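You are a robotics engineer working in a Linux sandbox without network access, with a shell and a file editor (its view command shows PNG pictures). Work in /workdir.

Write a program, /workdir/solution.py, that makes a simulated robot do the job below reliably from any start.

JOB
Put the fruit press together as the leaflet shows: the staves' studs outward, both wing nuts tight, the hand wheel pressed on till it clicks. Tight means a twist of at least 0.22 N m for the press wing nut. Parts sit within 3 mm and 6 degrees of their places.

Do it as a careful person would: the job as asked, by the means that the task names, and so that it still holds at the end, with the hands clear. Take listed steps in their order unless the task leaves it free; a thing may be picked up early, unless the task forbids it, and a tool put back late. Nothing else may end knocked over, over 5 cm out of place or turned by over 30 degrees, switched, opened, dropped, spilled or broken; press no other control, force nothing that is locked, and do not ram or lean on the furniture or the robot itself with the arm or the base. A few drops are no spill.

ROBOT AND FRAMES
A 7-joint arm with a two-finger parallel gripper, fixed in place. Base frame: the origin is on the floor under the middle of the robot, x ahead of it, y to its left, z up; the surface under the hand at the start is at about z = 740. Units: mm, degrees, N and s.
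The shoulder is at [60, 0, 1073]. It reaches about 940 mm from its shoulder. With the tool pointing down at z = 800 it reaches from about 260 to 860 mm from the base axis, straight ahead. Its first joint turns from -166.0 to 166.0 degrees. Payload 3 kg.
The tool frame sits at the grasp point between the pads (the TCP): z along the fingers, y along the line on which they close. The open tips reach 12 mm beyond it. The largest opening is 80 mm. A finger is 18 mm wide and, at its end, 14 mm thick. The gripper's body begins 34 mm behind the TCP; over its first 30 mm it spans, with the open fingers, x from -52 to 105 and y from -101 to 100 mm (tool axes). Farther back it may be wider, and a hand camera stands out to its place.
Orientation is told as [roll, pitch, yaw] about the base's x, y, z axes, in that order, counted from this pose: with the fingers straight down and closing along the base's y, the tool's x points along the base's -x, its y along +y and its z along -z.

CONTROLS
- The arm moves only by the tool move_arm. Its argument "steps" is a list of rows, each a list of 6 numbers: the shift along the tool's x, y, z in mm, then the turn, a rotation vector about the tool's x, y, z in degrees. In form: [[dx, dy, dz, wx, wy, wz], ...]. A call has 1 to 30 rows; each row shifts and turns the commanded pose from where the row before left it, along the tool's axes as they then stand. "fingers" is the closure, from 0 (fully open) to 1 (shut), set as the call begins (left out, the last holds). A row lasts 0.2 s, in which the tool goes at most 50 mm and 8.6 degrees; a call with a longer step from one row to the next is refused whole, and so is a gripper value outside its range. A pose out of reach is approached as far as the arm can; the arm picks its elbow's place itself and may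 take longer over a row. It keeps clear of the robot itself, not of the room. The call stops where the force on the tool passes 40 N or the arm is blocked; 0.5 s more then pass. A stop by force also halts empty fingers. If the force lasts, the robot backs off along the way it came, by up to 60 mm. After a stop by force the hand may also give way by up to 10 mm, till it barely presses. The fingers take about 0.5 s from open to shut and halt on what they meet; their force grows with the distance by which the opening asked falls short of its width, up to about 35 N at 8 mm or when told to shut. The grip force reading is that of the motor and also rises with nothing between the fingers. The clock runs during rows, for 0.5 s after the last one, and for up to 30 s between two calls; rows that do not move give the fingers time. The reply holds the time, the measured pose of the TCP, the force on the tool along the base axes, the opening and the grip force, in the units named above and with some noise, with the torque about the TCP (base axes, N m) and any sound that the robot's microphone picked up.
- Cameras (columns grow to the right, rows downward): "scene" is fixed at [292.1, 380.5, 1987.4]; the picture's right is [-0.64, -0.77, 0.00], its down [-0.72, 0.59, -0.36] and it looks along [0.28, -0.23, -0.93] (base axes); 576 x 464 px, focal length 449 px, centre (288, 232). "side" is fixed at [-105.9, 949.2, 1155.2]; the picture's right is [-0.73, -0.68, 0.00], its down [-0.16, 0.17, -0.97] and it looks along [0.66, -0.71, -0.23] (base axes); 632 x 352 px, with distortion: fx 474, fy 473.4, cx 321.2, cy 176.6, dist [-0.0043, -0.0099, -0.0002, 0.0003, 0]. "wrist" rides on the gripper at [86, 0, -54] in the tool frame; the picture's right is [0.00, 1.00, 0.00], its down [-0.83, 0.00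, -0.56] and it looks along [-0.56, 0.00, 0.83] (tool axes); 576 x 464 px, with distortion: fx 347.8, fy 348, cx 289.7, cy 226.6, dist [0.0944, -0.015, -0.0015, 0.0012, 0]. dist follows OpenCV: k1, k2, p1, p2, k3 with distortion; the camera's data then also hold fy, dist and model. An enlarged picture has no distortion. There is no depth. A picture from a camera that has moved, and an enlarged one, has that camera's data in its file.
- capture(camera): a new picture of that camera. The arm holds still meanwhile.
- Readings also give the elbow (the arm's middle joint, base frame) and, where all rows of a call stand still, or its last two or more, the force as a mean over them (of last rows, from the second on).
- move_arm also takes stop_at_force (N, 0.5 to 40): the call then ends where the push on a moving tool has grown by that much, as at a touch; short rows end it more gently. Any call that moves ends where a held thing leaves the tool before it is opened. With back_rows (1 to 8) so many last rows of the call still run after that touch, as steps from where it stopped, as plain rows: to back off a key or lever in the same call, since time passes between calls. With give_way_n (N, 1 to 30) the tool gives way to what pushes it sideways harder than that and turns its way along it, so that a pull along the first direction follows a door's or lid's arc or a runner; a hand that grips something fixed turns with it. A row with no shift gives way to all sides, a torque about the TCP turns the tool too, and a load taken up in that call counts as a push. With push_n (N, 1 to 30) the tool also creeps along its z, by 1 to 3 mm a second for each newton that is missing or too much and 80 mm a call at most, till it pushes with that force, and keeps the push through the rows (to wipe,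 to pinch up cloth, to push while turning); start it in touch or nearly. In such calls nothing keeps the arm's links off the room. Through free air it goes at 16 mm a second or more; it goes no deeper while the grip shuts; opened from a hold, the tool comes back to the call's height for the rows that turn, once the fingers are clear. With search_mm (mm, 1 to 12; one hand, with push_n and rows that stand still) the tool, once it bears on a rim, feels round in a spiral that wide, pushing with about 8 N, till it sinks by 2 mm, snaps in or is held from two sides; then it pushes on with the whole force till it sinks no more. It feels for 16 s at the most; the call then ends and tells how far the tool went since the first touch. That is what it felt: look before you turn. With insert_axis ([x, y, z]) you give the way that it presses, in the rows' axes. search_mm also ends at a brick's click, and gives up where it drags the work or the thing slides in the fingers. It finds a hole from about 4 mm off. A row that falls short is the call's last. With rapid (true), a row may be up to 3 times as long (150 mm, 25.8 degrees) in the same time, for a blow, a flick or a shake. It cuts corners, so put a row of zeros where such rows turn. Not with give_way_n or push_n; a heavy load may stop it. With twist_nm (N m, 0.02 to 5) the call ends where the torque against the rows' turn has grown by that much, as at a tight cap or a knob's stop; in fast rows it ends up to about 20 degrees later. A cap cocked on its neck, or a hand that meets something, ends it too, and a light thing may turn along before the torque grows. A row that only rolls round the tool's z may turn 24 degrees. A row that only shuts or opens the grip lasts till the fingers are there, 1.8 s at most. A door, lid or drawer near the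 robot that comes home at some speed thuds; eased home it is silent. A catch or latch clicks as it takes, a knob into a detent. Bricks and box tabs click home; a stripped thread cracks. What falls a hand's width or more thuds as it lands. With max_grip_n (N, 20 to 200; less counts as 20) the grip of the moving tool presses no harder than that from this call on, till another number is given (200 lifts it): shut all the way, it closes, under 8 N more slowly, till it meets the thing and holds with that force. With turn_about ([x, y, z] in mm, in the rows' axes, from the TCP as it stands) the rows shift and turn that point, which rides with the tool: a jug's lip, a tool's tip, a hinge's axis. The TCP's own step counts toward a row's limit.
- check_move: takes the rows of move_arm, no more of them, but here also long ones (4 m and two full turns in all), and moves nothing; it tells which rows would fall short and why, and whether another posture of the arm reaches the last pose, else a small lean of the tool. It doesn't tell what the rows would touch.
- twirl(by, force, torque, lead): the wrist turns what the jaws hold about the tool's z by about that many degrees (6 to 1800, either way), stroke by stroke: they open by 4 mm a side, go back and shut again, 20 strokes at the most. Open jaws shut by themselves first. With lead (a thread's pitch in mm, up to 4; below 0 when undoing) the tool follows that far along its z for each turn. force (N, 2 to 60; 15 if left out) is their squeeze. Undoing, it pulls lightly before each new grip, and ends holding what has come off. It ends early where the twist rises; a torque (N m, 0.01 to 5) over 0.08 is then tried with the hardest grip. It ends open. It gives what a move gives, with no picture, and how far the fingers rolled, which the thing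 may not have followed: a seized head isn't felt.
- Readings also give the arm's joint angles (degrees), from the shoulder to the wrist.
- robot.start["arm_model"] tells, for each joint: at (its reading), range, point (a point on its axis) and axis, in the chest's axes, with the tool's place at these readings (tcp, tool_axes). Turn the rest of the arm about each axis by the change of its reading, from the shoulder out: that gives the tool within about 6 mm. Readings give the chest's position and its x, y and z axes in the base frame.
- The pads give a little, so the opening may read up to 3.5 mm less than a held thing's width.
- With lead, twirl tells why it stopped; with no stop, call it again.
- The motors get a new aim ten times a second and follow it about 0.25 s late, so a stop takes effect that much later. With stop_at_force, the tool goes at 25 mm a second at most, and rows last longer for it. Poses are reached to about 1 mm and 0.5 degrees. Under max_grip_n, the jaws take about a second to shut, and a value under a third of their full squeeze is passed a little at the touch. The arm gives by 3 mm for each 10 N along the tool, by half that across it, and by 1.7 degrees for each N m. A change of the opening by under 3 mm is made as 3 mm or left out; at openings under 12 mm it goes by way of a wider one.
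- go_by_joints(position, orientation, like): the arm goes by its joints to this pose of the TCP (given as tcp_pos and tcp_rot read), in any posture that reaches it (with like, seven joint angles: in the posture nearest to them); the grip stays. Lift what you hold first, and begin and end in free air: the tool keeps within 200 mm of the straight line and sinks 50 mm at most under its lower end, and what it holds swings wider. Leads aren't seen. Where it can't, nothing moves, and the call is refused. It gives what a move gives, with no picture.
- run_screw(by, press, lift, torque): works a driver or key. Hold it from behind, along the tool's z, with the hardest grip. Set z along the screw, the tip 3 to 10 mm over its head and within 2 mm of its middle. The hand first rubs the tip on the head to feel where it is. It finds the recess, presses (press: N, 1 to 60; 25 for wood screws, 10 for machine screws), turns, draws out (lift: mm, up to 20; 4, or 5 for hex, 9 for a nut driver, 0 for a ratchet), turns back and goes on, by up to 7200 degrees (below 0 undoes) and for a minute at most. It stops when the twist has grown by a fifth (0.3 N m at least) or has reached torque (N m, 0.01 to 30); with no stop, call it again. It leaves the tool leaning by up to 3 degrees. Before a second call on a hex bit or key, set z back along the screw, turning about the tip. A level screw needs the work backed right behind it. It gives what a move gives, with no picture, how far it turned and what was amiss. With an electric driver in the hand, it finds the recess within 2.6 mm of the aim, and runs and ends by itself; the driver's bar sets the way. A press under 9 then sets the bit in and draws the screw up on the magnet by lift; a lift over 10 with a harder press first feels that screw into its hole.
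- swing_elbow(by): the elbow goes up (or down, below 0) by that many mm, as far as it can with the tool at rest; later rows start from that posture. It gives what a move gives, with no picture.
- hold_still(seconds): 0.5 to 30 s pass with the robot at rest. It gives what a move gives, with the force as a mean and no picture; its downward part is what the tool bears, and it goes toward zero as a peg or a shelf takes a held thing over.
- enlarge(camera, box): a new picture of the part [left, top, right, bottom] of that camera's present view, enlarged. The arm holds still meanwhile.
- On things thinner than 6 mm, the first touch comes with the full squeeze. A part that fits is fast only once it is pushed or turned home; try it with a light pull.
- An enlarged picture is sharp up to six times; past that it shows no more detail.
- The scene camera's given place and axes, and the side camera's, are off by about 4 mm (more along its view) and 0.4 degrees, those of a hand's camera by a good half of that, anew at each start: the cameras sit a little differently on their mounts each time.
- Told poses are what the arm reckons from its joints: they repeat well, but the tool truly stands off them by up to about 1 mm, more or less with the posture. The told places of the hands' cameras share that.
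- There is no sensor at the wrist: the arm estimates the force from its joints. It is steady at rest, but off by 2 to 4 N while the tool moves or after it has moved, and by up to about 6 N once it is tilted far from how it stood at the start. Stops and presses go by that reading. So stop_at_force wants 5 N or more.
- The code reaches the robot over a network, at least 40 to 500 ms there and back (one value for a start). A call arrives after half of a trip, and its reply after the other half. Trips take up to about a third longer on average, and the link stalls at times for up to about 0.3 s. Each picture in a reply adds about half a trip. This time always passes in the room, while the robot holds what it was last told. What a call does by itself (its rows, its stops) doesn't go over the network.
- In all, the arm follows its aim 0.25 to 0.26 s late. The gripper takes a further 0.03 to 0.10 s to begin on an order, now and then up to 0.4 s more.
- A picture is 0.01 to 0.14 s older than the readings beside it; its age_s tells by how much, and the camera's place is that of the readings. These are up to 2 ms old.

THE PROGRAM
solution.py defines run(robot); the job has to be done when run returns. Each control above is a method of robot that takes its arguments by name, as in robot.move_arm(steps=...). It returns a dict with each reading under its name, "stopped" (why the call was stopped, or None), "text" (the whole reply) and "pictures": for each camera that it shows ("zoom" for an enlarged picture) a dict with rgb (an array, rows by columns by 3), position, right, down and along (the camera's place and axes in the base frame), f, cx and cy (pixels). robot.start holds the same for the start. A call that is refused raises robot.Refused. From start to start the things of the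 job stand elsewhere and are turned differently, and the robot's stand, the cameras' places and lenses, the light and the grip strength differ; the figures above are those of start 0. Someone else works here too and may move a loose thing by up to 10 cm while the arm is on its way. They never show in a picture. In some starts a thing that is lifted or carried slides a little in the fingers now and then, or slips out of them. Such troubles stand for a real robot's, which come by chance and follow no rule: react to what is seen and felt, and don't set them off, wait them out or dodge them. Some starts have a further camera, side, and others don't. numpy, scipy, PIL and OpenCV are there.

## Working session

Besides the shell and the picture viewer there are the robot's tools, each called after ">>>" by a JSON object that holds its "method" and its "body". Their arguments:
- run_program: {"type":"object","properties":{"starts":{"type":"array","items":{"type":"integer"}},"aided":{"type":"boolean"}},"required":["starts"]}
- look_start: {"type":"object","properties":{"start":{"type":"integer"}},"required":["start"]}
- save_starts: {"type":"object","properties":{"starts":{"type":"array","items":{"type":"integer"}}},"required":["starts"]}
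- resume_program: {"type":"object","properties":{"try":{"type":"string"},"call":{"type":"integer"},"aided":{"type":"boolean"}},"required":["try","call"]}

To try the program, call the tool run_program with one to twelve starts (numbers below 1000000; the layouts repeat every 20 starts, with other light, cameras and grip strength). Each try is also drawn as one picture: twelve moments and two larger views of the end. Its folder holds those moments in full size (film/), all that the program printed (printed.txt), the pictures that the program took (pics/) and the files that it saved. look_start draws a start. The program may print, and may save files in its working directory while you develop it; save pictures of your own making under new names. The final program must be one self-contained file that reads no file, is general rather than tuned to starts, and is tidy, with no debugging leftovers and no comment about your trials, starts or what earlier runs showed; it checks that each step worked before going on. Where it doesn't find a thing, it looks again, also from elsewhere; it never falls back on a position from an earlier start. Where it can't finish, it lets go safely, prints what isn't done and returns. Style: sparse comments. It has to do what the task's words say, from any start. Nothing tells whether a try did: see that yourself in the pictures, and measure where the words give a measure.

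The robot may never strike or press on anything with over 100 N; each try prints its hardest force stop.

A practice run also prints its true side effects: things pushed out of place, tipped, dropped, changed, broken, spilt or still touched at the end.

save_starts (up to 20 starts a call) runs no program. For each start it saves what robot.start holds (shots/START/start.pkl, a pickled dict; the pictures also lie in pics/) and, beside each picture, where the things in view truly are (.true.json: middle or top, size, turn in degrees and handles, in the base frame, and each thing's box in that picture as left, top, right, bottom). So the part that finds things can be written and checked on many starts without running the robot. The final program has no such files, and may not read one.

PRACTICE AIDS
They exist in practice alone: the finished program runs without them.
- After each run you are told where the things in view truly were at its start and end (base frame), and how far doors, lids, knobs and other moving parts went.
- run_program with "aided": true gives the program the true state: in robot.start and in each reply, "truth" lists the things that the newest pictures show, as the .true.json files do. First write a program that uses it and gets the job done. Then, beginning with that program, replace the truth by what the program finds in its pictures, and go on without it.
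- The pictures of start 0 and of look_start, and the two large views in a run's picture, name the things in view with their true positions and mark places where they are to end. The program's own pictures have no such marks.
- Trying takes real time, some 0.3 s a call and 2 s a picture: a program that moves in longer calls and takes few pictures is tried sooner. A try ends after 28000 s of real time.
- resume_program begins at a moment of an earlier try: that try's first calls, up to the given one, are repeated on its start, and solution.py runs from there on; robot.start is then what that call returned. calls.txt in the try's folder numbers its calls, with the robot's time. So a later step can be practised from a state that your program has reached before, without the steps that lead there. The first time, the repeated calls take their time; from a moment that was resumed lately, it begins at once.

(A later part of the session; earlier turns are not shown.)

View /tmp/a.png

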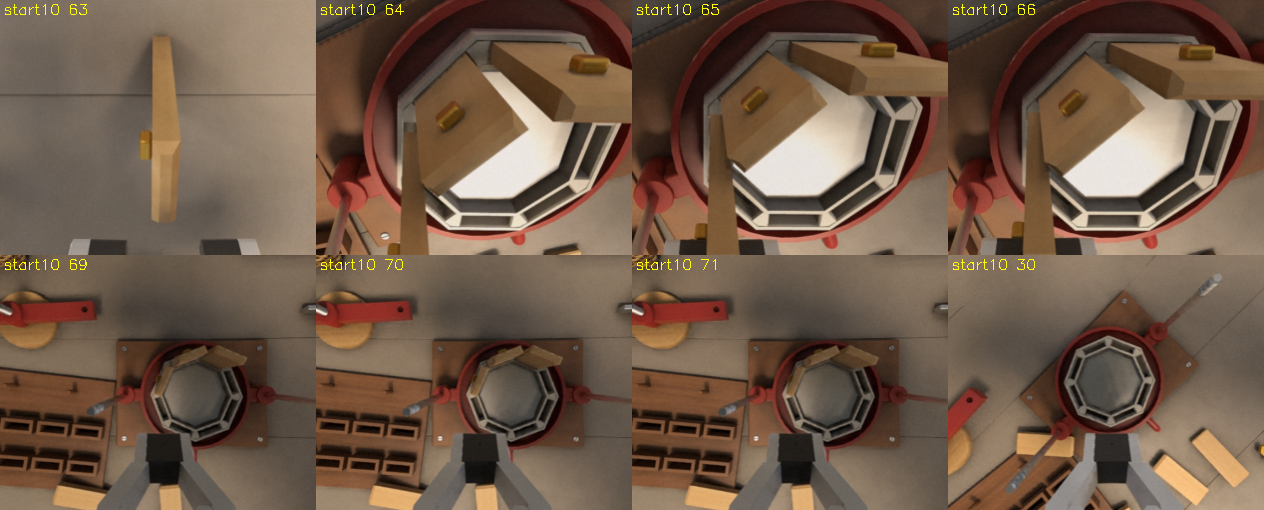

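```bash
cd /workdir && ls dev runs | head -100 && wc -l dev/p*.py && cat dev/build.py dev/ed.py
```

```text
dev:
aimstat.py
arm0.py
build.py
d_a.py
d_b.py
d_base.py
d_c.py
d_e.py
d_p.py
d_x.py
dragstat.py
ed.py
heldstat.py
lg.sh
lib.py
lib0.py
meas1.py
meas2.py
meas3.py
meas4.py
measure.py
mkworlds.py
mont.py
ori.py
p1_geom.py
p2_parts.py
p2_shape.py
p3_arm.py
p4_view.py
p5_world.py
p6_plan.py
p7_job.py
pp.py
pp2.py
sim.py
sv.py
t_collect.py
t_touch.py
top.py
util.py
worlds0.pkl
worlds1.pkl

runs:
002_start0
003_start0
004_start0
005_start0
005_start5
005_start9
006_start0
006_start5
007_start0
008_start0
008_start10
008_start11
008_start13
008_start14
008_start16
008_start18
008_start19
008_start2
008_start5
008_start8
008_start9
009_start0
009_start18
010_start0
011_start0
012_start0
013_start0
014_start0
015_start0
016_start0
017_start0
018_start0
019_start0
020_start0
021_start0
022_start0
022_start1
022_start3
022_start4
022_start6
022_start7
023_start0
024_start0
025_start1
025_start12
025_start15
025_start17
025_start2
025_start3
025_start4
025_start5
025_start6
025_start7
026_start0
026_start10
    92 dev/p1_geom.py
    54 dev/p2_parts.py
   134 dev/p2_shape.py
   170 dev/p3_arm.py
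   253 dev/p4_view.py
   191 dev/p5_world.py
   424 dev/p6_plan.py
   567 dev/p7_job.py
     6 dev/pp.py
    11 dev/pp2.py
  1902 total
import sys,re
P=['p1_geom','p2_shape','p2_parts','p3_arm','p4_view','p5_world','p6_plan','p7_job']
src='\n\n\n'.join(open(f'/workdir/dev/{n}.py').read().strip('\n') for n in P)+'\n'
if sys.argv[1:]==['final']:
    src=''.join(l for l in src.splitlines(True) if not l.rstrip().endswith('#dev'))
else:
    for n in ['d_base']+sys.argv[1:]: src+='\n'+open(f'/workdir/dev/{n}.py').read()
compile(src,'solution.py','exec'); open('/workdir/solution.py','w').write(src); print(len(src.splitlines()),'lines')
def edit(f,*pairs):
    p=f'/workdir/dev/{f}.py'; s=open(p).read()
    for a,b in pairs:
        if isinstance(a,tuple):
            i=s.index(a[0]); a=s[i:s.index(a[1],i) if a[1] else None]
        assert a in s,a
        s=s.replace(a,b)
    open(p,'w').write(s)
```

```bash
cd /workdir && cat dev/p7_job.py
```

```text
# ---------------------------------------------------------------- looking and handling

TABLE, ABOVE = 740.0, 45.0


class Worker:
    def __init__(self, robot):
        self.robot, self.arm, self.camera = robot, Arm(robot), Camera(robot.start)
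        self.world = World(TABLE)
        self.planner = Planner(self.world, self.arm)
        self.held = self.in_hand = self.move = None
        self.upset = True

    @property
    def base(self):
        return self.world.all(press)[0].T

    def picture(self, points=None):
        """A view of the wrist camera, enlarged round the points if there are any."""
        plain = self.camera.plain
        if points is not None:
            plain.told = self.arm.pose @ self.camera.mount
            uv = plain.project(points)[0]
            half = plain.size / 2 * np.clip((np.ptp(uv, axis=0) + 50) / plain.size, 0.25, 1).max()
            middle = np.clip((uv.min(0) + uv.max(0)) / 2, half, plain.size - half)
        if points is None or half[0] > 0.42 * plain.size[0]:
            reply = self.robot.capture(camera="wrist")
        else:
            reply = self.robot.enlarge(camera="wrist", box=[int(v) for v in (*(middle - half), *(middle + half))])
        return View(self.camera, self.arm.opening, reply["pictures"].get("zoom") or reply["pictures"]["wrist"])

    def go(self, T, q, opening=None):
        arm = self.arm
        riders = finger_points(arm.opening, opening or arm.opening)[::3]
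        if self.held:
            riders = np.vstack([riders, apply(self.in_hand, self.held.shape.sparse)])
        relief = Relief(self.world, self.held)
        way = self.planner.route(arm.pose, arm.q, T, q, riders, relief) or self.planner.route(arm.pose, arm.q, T, q, riders, relief, 0.4)
        if not way:
            raise Blocked("there is no free way")
        up, across, q_top, down = way
        followed = arm.kin.track(arm.q, up + across)
        by_rows = followed is not None and arm.kin.strays(followed[-1], q_top) < 7
        arm.stopped = False
        there = arm.through(up + across if by_rows else up) and by_rows and arm.kin.strays(arm.q, q_top) < 12
        if not (there or arm.stopped or arm.travel(down[0], q_top) or arm.stopped):
            say("REFUSED jump") #dev
            arm.through(across[np.argmin([gap(arm.pose, P)[0] for P in across]):])
        if not arm.stopped and (len(down) > 1 or opening is not None):
            path = [P for A, B in zip([arm.pose, *down[1:]], down[1:] or [T]) for P in line(A, B, 20 if B[2, 3] < T[2, 3] + 40 else 49)]
            arm.follow(path + [T] * max(0, 2 - len(path)), opening)
        if arm.stopped or gap(arm.pose, T)[0] > 8:
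            say("MET", arm.pose[:3, 3], T[:3, 3], arm.q, q_top) #dev
            arm.shift(Z * 30, 10)
            raise Blocked("the arm didn't get there")

    def sweep(self, azimuth, height, turned):
        """Views of the whole table, from a near and a far row."""
        views, kin = [], self.arm.kin
        stations = [(a, 380, 520, 0) for a in (-42, -14, 14, 42)] + [(a, 650, 690, 180) for a in (36, 12, -12, -36)]
        if self.arm.pose[2, 3] < TABLE + 330:
            self.arm.through(self.planner.rise(self.arm.pose, self.arm.q, TABLE + 380)[0][1:])
        for angle, radius, seen, spin in stations:
            out, foot = toward(azimuth + angle + turned), kin.shoulder * (1, 1, 0) + Z * TABLE
            tools = [aimed(foot + out * (radius - draw) + Z * height, foot + out * seen, heading(out) + spin) @ inv(self.camera.mount)
                     for draw in range(0, 200, 20)]
            q, ok = kin.posture(tools)
            if ok.any() and self.arm.jump(tools[ok.argmax()], q[ok.argmax()]):
                views.append(self.picture())
        return views

    def survey(self):
        """Finds the press and everything round it."""
        world, camera, views = self.world, self.camera, []
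        ahead = np.array([*self.arm.pose[:2, 3], TABLE])
        score, T = search(PRESS, UPRIGHT, [camera.plain], ahead, 550, 1)[0]
        for azimuth in np.array((0, 60, -60)) + heading((T[:3, 3] if score > 0.3 else ahead) - self.arm.kin.shoulder):
            views = self.sweep(azimuth, 490, 0)
            camera.table = table_shade([v.rgb for v in views])
            score, T = search(PRESS, UPRIGHT, views, self.arm.kin.shoulder * (1, 1, 0) + toward(azimuth) * 600 + Z * TABLE, 450, 1)[0]
            if score > 0.45:
                break
        else:
            raise Trouble("the press wasn't found")
        base = Thing(press, fit(PRESS, T, views, (20, 20, 0.05, 0.05, 0.05, 10), (9, 7, 5, 4, 3, 2, 1.5, 1, 1), calibrate=True)[0])
        world.things.append(base)
        for kind in (leaflet, basket):
            world.seek_backdrop(kind, views + [Camera(self.robot.start, "scene").plain])
        for kind in [rack] + LOOSE:
            world.seek(kind, views, apply(base.T, X * -70), 700)
        say("survey", score, azimuth, [(t.kind.name, round(getattr(t, "q", 0), 2)) for t in world.things]) #dev
        close = []
        for side in (90, 180, 270):
            with contextlib.suppress(Blocked):
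                self.go(*self.planner.viewpoint(base, 300, camera.mount, unit(toward(azimuth + side) + 1.2 * Z)))
                close.append(self.picture(apply(base.T, PRESS.hull.corners)))
        base.T, quality = fit(PRESS, base.T, views + close, (5, 5, 0.05, 0.05, 0.05, 2), (3, 2, 1.5, 1, 0.7), world.screens(base.centre, base), calibrate=True)
        say("press", quality, base.T[:3, 3], rotvec(base.T[:3, :3]), camera.error[:3, 3], rotvec(camera.error[:3, :3])) #dev
        for thing in world.things[1:]:
            if thing.kind not in (leaflet, basket):
                thing.T = fit(thing.shape, thing.T, views, thing.kind.doubt, (3, 1.5, 1), world.screens(thing.centre, thing))[0]
                world.settle(thing, thing.centre + Z)

    def glances(self, thing, turned=0):
        """Views of a thing's place from above and from two sides; yields them as they grow."""
        views, facing = [], heading(thing.centre) + turned
        for side in (Z, toward(facing + 120) + 2 * Z, toward(facing - 120) + 2 * Z):
            with contextlib.suppress(Blocked):
                self.go(*self.planner.viewpoint(thing, 340, self.camera.mount, side))
                views.append(self.picture())
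                if len(views) > 1:
                    yield views

    def search_all(self):
        """Looks over the table again for whatever is missing, and then on the press and the rack."""
        world = self.world
        for height, turned in ((470, 6), (430, -8), (500, 14)):
            if any(map(world.missing, LOOSE)):
                views = self.sweep(heading(self.base[:3, 3] - self.arm.kin.shoulder), height, turned)
                for kind in LOOSE:
                    world.seek(kind, views, apply(self.base, X * -70), 700)
            for place in world.all(press) + world.all(rack):
                if any(map(world.missing, LOOSE)):
                    for views in list(self.glances(place, 10 * turned))[-1:]:
                        for kind in LOOSE:
                            world.seek(kind, views, place.centre, 220, fallen=True)

    def find_again(self, thing):
        """Forgets a thing that isn't where it was and looks for it, first nearby."""
        say("LOST", thing.kind.name, thing.centre) #dev
        world, views, self.upset = self.world, [], True
        world.things.remove(thing)
        world.ghosts.append(thing.centre)
        for views in self.glances(thing):
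            if world.seek(thing.kind, views, thing.centre, 220, 0.5):
                return
        if not (views and world.seek(thing.kind, views, thing.centre, 200, 0.4, fallen=True)):
            self.search_all()

    def inspect(self, thing):
        """A good look at a thing from above; tells whether it is there."""
        side = unit((self.arm.kin.shoulder - thing.centre) * (1, 1, 0))
        if thing.kind is stave:
            side = thing.T[:3, 1] * np.sign(side @ thing.T[:3, 1])
        side = Z + 0.7 * side * (thing.centre[2] > TABLE + 45)
        self.go(*self.planner.viewpoint(thing, 170 + 1.3 * thing.shape.radius, self.camera.mount, side))
        if self.world.refit(thing, self.picture(apply(thing.T, thing.shape.hull.corners))):
            return True
        self.find_again(thing)
        return False

    def lower(self, level, slow, force=7.0):
        """Straight down to a level, the last millimetres by feel; returns how far above it the tool stopped."""
        arm = self.arm
        if arm.pose[2, 3] > level + slow + 5:
            arm.shift(Z * (level + slow - arm.pose[2, 3]), 30)
        arm.shift(Z * (level - arm.pose[2, 3]), 2.5, stop_at_force=force)
        say("lower", arm.pose[2, 3] - level, arm.force, bool(arm.reply["stopped"])) #dev
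        return arm.pose[2, 3] - level

    def take(self, thing, move):
        """Grips a thing; tells whether it is held as planned."""
        arm, grip, before = self.arm, move.grip, thing.rest
        thing.failed.append(move.tool)
        self.go(moved(move.tool, Z * ABOVE), move.q, grip.opening)
        if not self.world.refit(thing, self.picture(apply(thing.T, thing.shape.hull.corners))):
            self.find_again(thing)
            return False
        check(thing) #dev
        tool = self.planner.retake(thing, move, before)
        if tool is None:
            say("replan") #dev
            return False
        arm.through([moved(tool, Z * ABOVE), moved(tool, Z * 20)], step=15)
        arm.shift((tool - arm.pose)[:3, 3], 3, stop_at_force=7)
        say("down", (arm.pose - tool)[:3, 3], arm.force, bool(arm.reply["stopped"])) #dev
        if arm.pose[2, 3] < tool[2, 3] + 2.5:
            arm.grip(0)
            say("gripped", arm.opening, grip.width, arm.reply["gripper_force"], arm.force) #dev
            if max(0.7, grip.width - 4) < arm.opening < grip.width + 1.5:
                seen = inv(arm.pose) @ thing.T
                spot = apply(grip.G, Z * 5)
                turned = pose(R=align(seen[:3, :3] @ grip.G[:3, 1], Y) @ seen[:3, :3])
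                self.in_hand = moved(turned, apply(seen, spot) * (1, 0, 1) - apply(turned, spot))
                self.held, self.move, arm.width = thing, move, arm.opening
                thing.placed, thing.views, thing.failed = False, [], []
                return True
            arm.grip(max(grip.opening, arm.opening + 6))
        thing.known = False
        arm.shift(Z * ABOVE)
        return False

    def recover(self):
        """Looks for the part that has slipped out of the fingers."""
        thing, self.held = self.held, None
        say("SLIP", thing.kind.name, self.arm.pose[:3, 3]) #dev
        thing.T, thing.known = self.arm.pose @ self.in_hand, False
        thing.T = moved(thing.T, Z * (TABLE + 20 - thing.centre[2]))
        self.find_again(thing)

    def see_held(self, view):
        """Measures how the part sits in the fingers; it is taken to have slid or swung only if that matches clearly better."""
        thing, before = self.held, view.tool @ self.in_hand
        swings = [moved(about(view.tool[:3, 3], rot(view.tool[:3, 1] * angle)) @ before, Z * -drop)
                  for angle, drop in ((0, 0), (0, 4.5), (0, 9), (5, 2), (-5, 2))]
        trials = [(before, roll, (2, 0.5, 2, 1.5, 0.1, 1.5), 0.04) for roll in thing.kind.rolls]
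        trials += [(T, np.eye(4), (3, 0.5, 3, 1.5, 5, 1.5), 0) for T in swings]
        found = []
        for start, roll, doubt, trust in trials:
            T, quality = fit(thing.shape, start @ roll, [view], doubt, (5, 3, 1.5, 0.8, 0.5), frame=view.tool)
            found.append((quality + trust, T @ inv(roll)))
        quality, T = max(found, key=lambda f: f[0])
        d = inv(view.tool) @ T @ inv(self.in_hand) #dev
        say("in hand", thing.kind.name, "%.2f" % quality, d[:3, 3], rotvec(d[:3, :3]), "".join("%3.0f" % (100 * f[0]) for f in found)) #dev
        keep(self, thing, view, before) #dev
        if quality > 0.25:
            self.in_hand = inv(view.tool) @ T
        thing.T = view.tool @ self.in_hand
        check(thing) #dev

    def let_go(self):
        thing, self.held = self.held, None
        thing.T = self.arm.pose @ self.in_hand
        self.arm.grip(self.move.grip.opening)
        self.arm.shift(Z * ABOVE, step=20)

    def carry(self, thing, move, height):
        """Takes a thing and brings it to a height over its goal."""
        say("MOVE", thing.kind.name, thing.centre, "cost %.1f" % move.cost, "w", move.grip.width, "G", move.grip.G[:3, 3], move.grip.G[:3, 2], "z", move.tool[:3, 2], "->", move.goal[:3, 3], move.goal[:3, 2]) #dev
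        if not self.take(thing, move):
            return False
        arm, swing = self.arm, self.planner.prying(thing)
        if swing is not None:
            axis = rotvec(swing[:3, :3])
            corner = np.linalg.lstsq(np.eye(3) - swing[:3, :3], swing[:3, 3], rcond=1e-6)[0]
            for k in range(4): #dev
                arm.follow([moved(about(corner, rot(axis * s / 4)) @ (start := arm.pose if k == 0 and s == 0 else start), Z * -4) for s in np.linspace(k, k + 1, 7)]) #dev
                say("pry", arm.force, arm.reply["wrist_torque"], arm.opening) #dev
        arm.through([moved(arm.pose, Z * 2), moved(arm.pose, Z * 25)], step=15)
        if swing is not None: self.picture(); say("pried", arm.force) #dev
        self.go(moved(move.goal @ move.grip.G, Z * height), move.goal_q)
        return True

    def set_down(self, goal):
        """Sets the held part on the table, from just over its place."""
        thing = self.held
        self.see_held(self.picture(apply(self.arm.pose @ self.in_hand, thing.shape.hull.corners)))
        tool = goal @ inv(self.in_hand)
        self.arm.through([moved(tool, Z * 20), moved(tool, Z * 4)], step=20)
        self.lower(tool[2, 3] - 2, 6, 5)
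        self.let_go()
        thing.known, thing.trail = angle_between(thing.T[:3, 2], Z) < 5, []
        thing.doubt = thing.kind.doubt if thing.T[2, 2] > 0.85 else ANYHOW
        if thing.T[2, 2] > 0.85:
            thing.T = flat(*thing.T[:2, 3], TABLE, heading(thing.T[:, 0]))

    def put_away(self):
        """Frees the hand of what it holds, at a clear place."""
        arm, grip = self.arm, Grip(inv(self.in_hand), self.move.grip.width, 0, False, True)
        self.held.T = arm.pose @ self.in_hand
        say("PUT AWAY", self.held.kind.name) #dev
        move = self.planner.relay(self.held, [Move(grip, arm.pose, arm.q, 0)])
        if not move:
            raise Blocked(f"there is no place for the {self.held.kind.name}")
        self.go(moved(move.goal @ grip.G, Z * 20), move.goal_q)
        self.set_down(move.goal)

    def empty_hand(self):
        if self.arm.width:
            try:
                self.put_away()
            except Blocked:
                thing = self.held
                self.lower(TABLE, 400, 6)
                self.let_go()
                thing.known = False
        elif self.held:
            self.recover()
< truncated lines 279-284 >
....tool[:3, 2], "y%.2f" % abs(move.tool[2, 1]), bool(move.grip)) #dev
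        if move.grip:
            if self.take(thing, move):
                arm.through([moved(slide @ arm.pose, Z)], 5, stop_at_force=18)
                self.let_go()
        else:
            self.go(moved(move.tool, Z * ABOVE), move.q, 0)
            if self.lower(move.tool[2, 3] - 6, 14, 5) < 12:
                arm.shift(Z * -2.5)
                start = arm.pose
                say("pressed", arm.force) #dev
                arm.through([slide @ moved(start, Z * -1.5)], 5, stop_at_force=22)
                say("dragged", arm.pose[:3, 3] - start[:3, 3], arm.force) #dev
                thing.T = arm.pose @ inv(start) @ thing.T
            arm.shift(Z * ABOVE)
        thing.views, thing.known = [], False

    def free_up(self, things, places=None, depth=2):
        """Does one thing that makes one of the things easier to take; tells whether there was anything to try."""
        planner = self.planner
        for thing in things:
            if not thing.known and not self.inspect(thing):
                return True
            if move := planner.relay(thing, planner.lifts(thing), places):
                if self.carry(thing, move, 20):
                    self.set_down(move.goal)
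                return True
        for thing in things if depth else ():
            if self.free_up(planner.hindrances(thing, lambda t: planner.relay(t, planner.lifts(t))), None, depth - 1):
                return True
        for thing in things:
            lure = planner.lure(thing)
            move = planner.drag(thing, lure)
            if not move and depth and self.free_up(planner.hindrances(thing, lambda t: planner.drag(t, lure)), None, depth - 1):
                return True
            if move := move or len(thing.trail) < 12 and planner.drag(thing, lure, -50):
                self.drag(thing, move)
                return True
        return False

    def fetch(self, kind, goals, height):
        """Gets a loose part of a kind into a grip that can set it at one of the goals and holds it over that, unless something is lost meanwhile."""
        planner = self.planner
        for _ in range(16):
            if self.upset:
                return False
            if all(t.placed for t in self.world.all(kind)):
                self.search_all()
            loose = sorted((t for t in self.world.all(kind) if not t.placed), key=planner.effort)
            if not loose:
                raise Trouble(f"a {kind.name} wasn't found")
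            thing = loose[0]
            if not thing.known and not self.inspect(thing):
                continue
            if thing.views: check(thing) #dev
            if move := planner.bring(thing, [m for m in planner.lifts(thing) if m.grip.final], goals, hover=height):
                if self.carry(thing, move, height):
                    return True
            elif not self.free_up(loose, goals):
                break
        raise Trouble(f"no {kind.name} could be taken")


# ---------------------------------------------------------------- the job

HOVER, TIGHT = 10.0, 0.75
OFFSETS = [np.zeros(3), np.zeros(3), X, -X, Y, -Y]


class Job(Worker):
    def aim_at(self, goal, reference, engage):
        """The tool pose that puts the held part at the goal, from one picture of both."""
        low = apply(moved(goal, Z * engage), self.held.shape.hull.corners * (1, 1, 0.3))
        view = self.picture(np.vstack([low, apply(reference.T, reference.shape.hull.corners)]) if self.held.kind is stave else None)
        self.see_held(view)
        others = self.world.screens(reference.centre, reference)
        T, quality = fit(reference.shape, reference.T, [view], (1, 1, 0.5, 0.05, 0.05, 0.3), (2, 1, 0.6, 0.4), others, frame=pose(goal[:3, 3]))
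        seen = T @ inv(reference.T) @ goal if quality > 0.2 else goal
        say("target", reference.kind.name, "%.2f" % quality, seen[:3, 3] - goal[:3, 3], rotvec(seen[:3, :3] @ goal[:3, :3].T)) #dev
        return seen @ inv(self.in_hand)

    def insert(self, goal, engage, reference):
        """Lowers the held part onto its place, which it enters engage mm before it is home."""
        arm, thing = self.arm, self.held
        for offset in OFFSETS:
            tool = moved(self.aim_at(goal, reference, engage), offset)
            if Relief(self.world, thing).gaps(tool[None], BODY_POINTS, 1.5)[0, 0] < 1:
                break
            tool = moved(tool, Dev.off) #dev
            arm.home_in(moved(tool, Z * (engage + 5)), self.in_hand[:3, 3])
            level, enough = tool[2, 3], np.clip(engage / 2 - 1, 3, 8)
            if self.lower(level - 1, engage + 15, 8) > 2.5 and abs(arm.pose[2, 3] - level - engage) > 3:
                self.lower(level - 1, engage + 15, 14)
            if enough < arm.pose[2, 3] - level < engage + 6 and thing.kind is not nut:
                start = arm.pose #dev
                arm.follow([arm.pose] * 2, push_n=10, search_mm=2.5, insert_axis=(-arm.pose[2, :3]).tolist())
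                say("searched", (arm.pose - start)[:3, 3], gap(arm.pose, start)[1], arm.force) #dev
                if arm.pose[2, 3] - level < engage - 2:
                    self.lower(level - 1, engage + 15, 10)
            if arm.pose[2, 3] - level < enough:
                say("IN", thing.kind.name, (arm.pose @ self.in_hand - goal)[:3, 3]) #dev
                return
            arm.through([moved(tool, Z * (engage + HOVER))], step=10)
        raise Blocked(f"the {thing.kind.name} doesn't go in")

    def seated(self, thing, goal):
        """Looks whether a part that was let go sits at its place."""
        thing.T, others = goal, self.world.screens(goal[:3, 3], thing)
        views, corners = [], apply(goal, thing.shape.hull.corners)
        outside = heading(goal[:3, 1] if thing.kind is stave else self.arm.kin.shoulder - thing.centre)
        for side in (None, 50, -50):
            if side:
                self.go(*self.planner.viewpoint(thing, 260, self.camera.mount, toward(outside + side) + Z))
            views.append(self.picture(corners))
            T, quality = fit(thing.shape, goal, views, (1.5, 1.5, 5, 3, 3, 4), (7, 4, 2, 1, 0.7), others)
            off = norm((apply(T, thing.shape.centre) - thing.centre) / (4, 4, 3)), angle_between(T[:3, 2], Z)
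            say("seated", thing.kind.name, "%.2f" % quality, apply(T, thing.shape.centre) - thing.centre, off[1], stud_sign(T, views, others) if thing.kind is stave else "") #dev
            if quality > 0.25 and off[0] < 1 and off[1] < 4 and (thing.kind is not stave or stud_sign(T, views, others) > 0.15):
                check(thing) #dev
                return True
        thing.T, thing.known, thing.doubt, self.upset = T, False, ANYHOW, True
        return False

    def plain_fit(self, goal, engage, reference):
        self.insert(goal, engage, reference)
        self.let_go()
        return goal

    def centred_fit(self, goal, engage, reference):
        """Sets a part on that has play, and shifts it till it is seen from above to be in the middle."""
        arm, thing = self.arm, self.held
        self.insert(goal, engage, reference)
        tool = arm.pose
        for _ in range(4):
            self.let_go()
            thing.T = goal
            self.go(*self.planner.viewpoint(thing, 280, self.camera.mount))
            view = self.picture(apply(reference.T, reference.shape.hull.corners))
            (seen, quality), (under, _) = (fit(t.shape, t.T, [view], (2, 2, 0.3, 0.1, 0.1, 1), (4, 2, 1, 0.6), self.world.screens(t.centre, t))
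                                           for t in (thing, reference))
            miss = (under @ inv(reference.T) @ goal - seen)[:3, 3] * (1, 1, 0)
            say("centre", "%.2f %.2f" % (quality, _), miss, (seen - goal)[:3, 3]) #dev
            if norm(miss) < 1.6 or norm(miss) > 5 or quality < 0.4:
                break
            self.go(moved(tool, Z * ABOVE), self.move.goal_q, self.move.grip.opening)
            arm.through([moved(tool, Z * 20), tool], step=10)
            arm.grip(0)
            self.held, tool = thing, moved(tool, 0.85 * miss)
            arm.through([tool], step=1)
        else:
            self.let_go()
        return goal

    def screw_fit(self, goal, engage, reference):
        """Starts a nut by its wing tips and then tightens it."""
        arm, thing = self.arm, self.held
        back = arm.q[6] + 100
        goal = goal @ turn(Z * back)
        arm.roll(-back)
        self.insert(goal, engage, reference)
        start, axis = arm.pose, apply(arm.pose @ self.in_hand, Z * 6)
        arm.follow([pose(Z * -k / 20) @ about(axis, rot(Z * -8 * k)) @ start for k in range(1, 26)])
        self.held = None
        arm.grip(54)
        tight = self.tighten(np.array([*axis[:2], self.base[2, 3] + NUT_SEAT + 27]))
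        goal = flat(*goal[:2, 3], self.base[2, 3] + NUT_SEAT, heading(arm.pose[:, 0]) + 45)
        arm.roll(-20)
        arm.shift(Z * ABOVE, step=20)
        if not tight and self.seated(thing, goal):
            raise Trouble("a wing nut doesn't get tight")
        return goal

    def tighten(self, over):
        """Drives a nut's wings round with the fingers' edges, half a turn a stroke; tells whether the twist has risen."""
        arm = self.arm
        centre = pose(over, rot(Z * (heading(arm.pose[:, 1]) - 90 + 148)) @ DOWN)
        for _ in range(18):
            arm.grip(54)
            arm.through([centre @ turn(Z * arm.rolled(centre))], step=5)
            arm.roll(-102 - arm.rolled(centre))
            arm.grip(24)
            twist = 0
            log = [] #dev
            for _ in range(20):
                if arm.rolled(centre) > 99 or gap(arm.pose, centre)[0] > 6:
                    break
                arm.roll(min(102 - arm.rolled(centre), 10 if twist > 0.3 else 34))
                twist = abs(arm.reply["wrist_torque"][2])
                log.append(twist) #dev
                if twist > TIGHT: say("stroke TIGHT", np.array(log) * 10, arm.force) #dev
                if twist > TIGHT:
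                    return True
            say("stroke", np.array(log) * 10, arm.force) #dev
        return False

    def click_fit(self, goal, engage, reference):
        arm = self.arm
        arm.heard.clear()
        self.insert(goal, engage, reference)
        for force, step in ((24, 1.2), (34, 1.2), (39, 1.2), (39, 4)):
            level = arm.pose[2, 3] #dev
            arm.shift(Z * -35, step, stop_at_force=force)
            say("push", arm.pose[2, 3] - level, arm.force, arm.heard) #dev
            if any(word in line for line in arm.heard for word in ("snap", "click")):
                self.let_go()
                return moved(goal, Z * -1.3)
        self.let_go()
        raise Trouble("the hand wheel doesn't click")

    def install(self, name, kind, place, yaws, engage, reference, fix):
        """Fetches a part, fixes it at a place on the press and looks whether it sits there."""
        if self.fetch(kind, [self.base @ place @ turn(Z * yaw) for yaw in yaws], engage + HOVER):
            thing = self.held
            if self.seated(thing, fix(self.move.goal, engage, self.world.all(reference)[0])):
                thing.placed = name
                checkpoint(self) #dev

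    def steps(self):
        """The leaflet's steps that are not done, in their order."""
        plain, round_about = self.plain_fit, range(0, 360, 15)
        steps = [("stave ring", ring, pose(Z * RING_SEAT), range(0, 360, 45), 10.4, press, plain)]
        steps += [(f"stave {k}", stave, flat(0, 0, STAVE_SEAT, angle - 90) @ pose(Y * SLOT_RADIUS), [0], 18, ring, plain)
                  for k, angle in enumerate((22.5, -22.5, 67.5, -67.5, 112.5, -112.5, 157.5, -157.5), 1)]
        steps += [("hoop", hoop, pose(Z * HOOP_SEAT), (0, 180), 22.5, press, self.centred_fit)]
        steps += [(f"sleeve {k}", sleeve, pose((*post, SLEEVE_SEAT)), round_about, POST_TOP - SLEEVE_SEAT, press, plain) for k, post in enumerate(POSTS, 1)]
        steps += [("yoke", yoke, pose(Z * YOKE_SEAT), (90, 270), POST_TOP - YOKE_SEAT - 27, press, plain)]
        steps += [(f"wing nut {k}", nut, pose((*post, POST_TOP - 8)), round_about, 8, yoke, self.screw_fit) for k, post in enumerate(POSTS, 1)]
        steps += [("hand wheel", wheel, pose(Z * WHEEL_SEAT), range(0, 360, 90), 18, yoke, self.click_fit)]
        return [step for step in steps if step[0] not in [t.placed for t in self.world.things]]

    def awkward(self):
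        """The loose parts that lie on the press, or that will be hard to take when their turn comes."""
        world, built, gone = self.world, [], []
        found = [t for t in world.loose() if (np.abs(apply(inv(self.base), t.centre) - Z * 150) < (90, 125, 122)).all()]
        for kind, steps in itertools.groupby(self.steps(), lambda step: step[1]) if not found else ():
            parts = [Thing(kind, self.base @ place @ turn(Z * yaws[0])) for _, _, place, yaws, *_ in steps]
            loose = [t for t in world.loose() if t.kind is kind]
            for thing in loose:
                with world.supposing([t for t in gone + loose if t is not thing], built + parts * (kind is stave)):
                    found += [thing] * (bool(thing.trail) or len(self.planner.lifts(thing)) < 4)
            built, gone = built + parts, gone + loose
        return sorted(found, key=self.planner.effort)

    def assemble(self):
        """Does the steps; at first, and after any mishap, it brings forward whatever the growing press would put out of reach."""
        tries = collections.Counter()
        while steps := self.steps():
            name = steps[0][0]
            try:
                self.empty_hand()
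                self.upset = self.upset and tries[name, True] < 40 and self.free_up(self.awkward())
                tries[name, self.upset] += 1
                if tries[name, False] > 14:
                    raise Trouble(f"the {name} doesn't get into its place")
                if not self.upset:
                    say("STEP", name) #dev
                    self.install(*steps[0])
            except (Slip, Blocked) as trouble:
                say("BLOCKED", trouble) #dev
                print(f"Trying again: {trouble}.")
                tries[trouble.args] += 1
                if tries[trouble.args] > 25:
                    raise

    def leave(self):
        """Lets go of whatever is held and lifts the hand clear."""
        arm = self.arm
        with contextlib.suppress(Trouble):
            if arm.width:
                self.empty_hand()
        arm.through(self.planner.rise(arm.pose, arm.q, max(arm.pose[2, 3] + 70, TABLE + 250))[0][1:])


def run(robot):
    job = Job(robot)
    Dev.job = job #dev
    try:
        job.survey()
        job.assemble()
        print("The press is put together.")
    except (Trouble, robot.Refused) as trouble:
        say("TROUBLE", trouble) #dev
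        print(f"Stopped because {trouble}. Not done: {', '.join(step[0] for step in job.steps())}.")
    job.leave()
```

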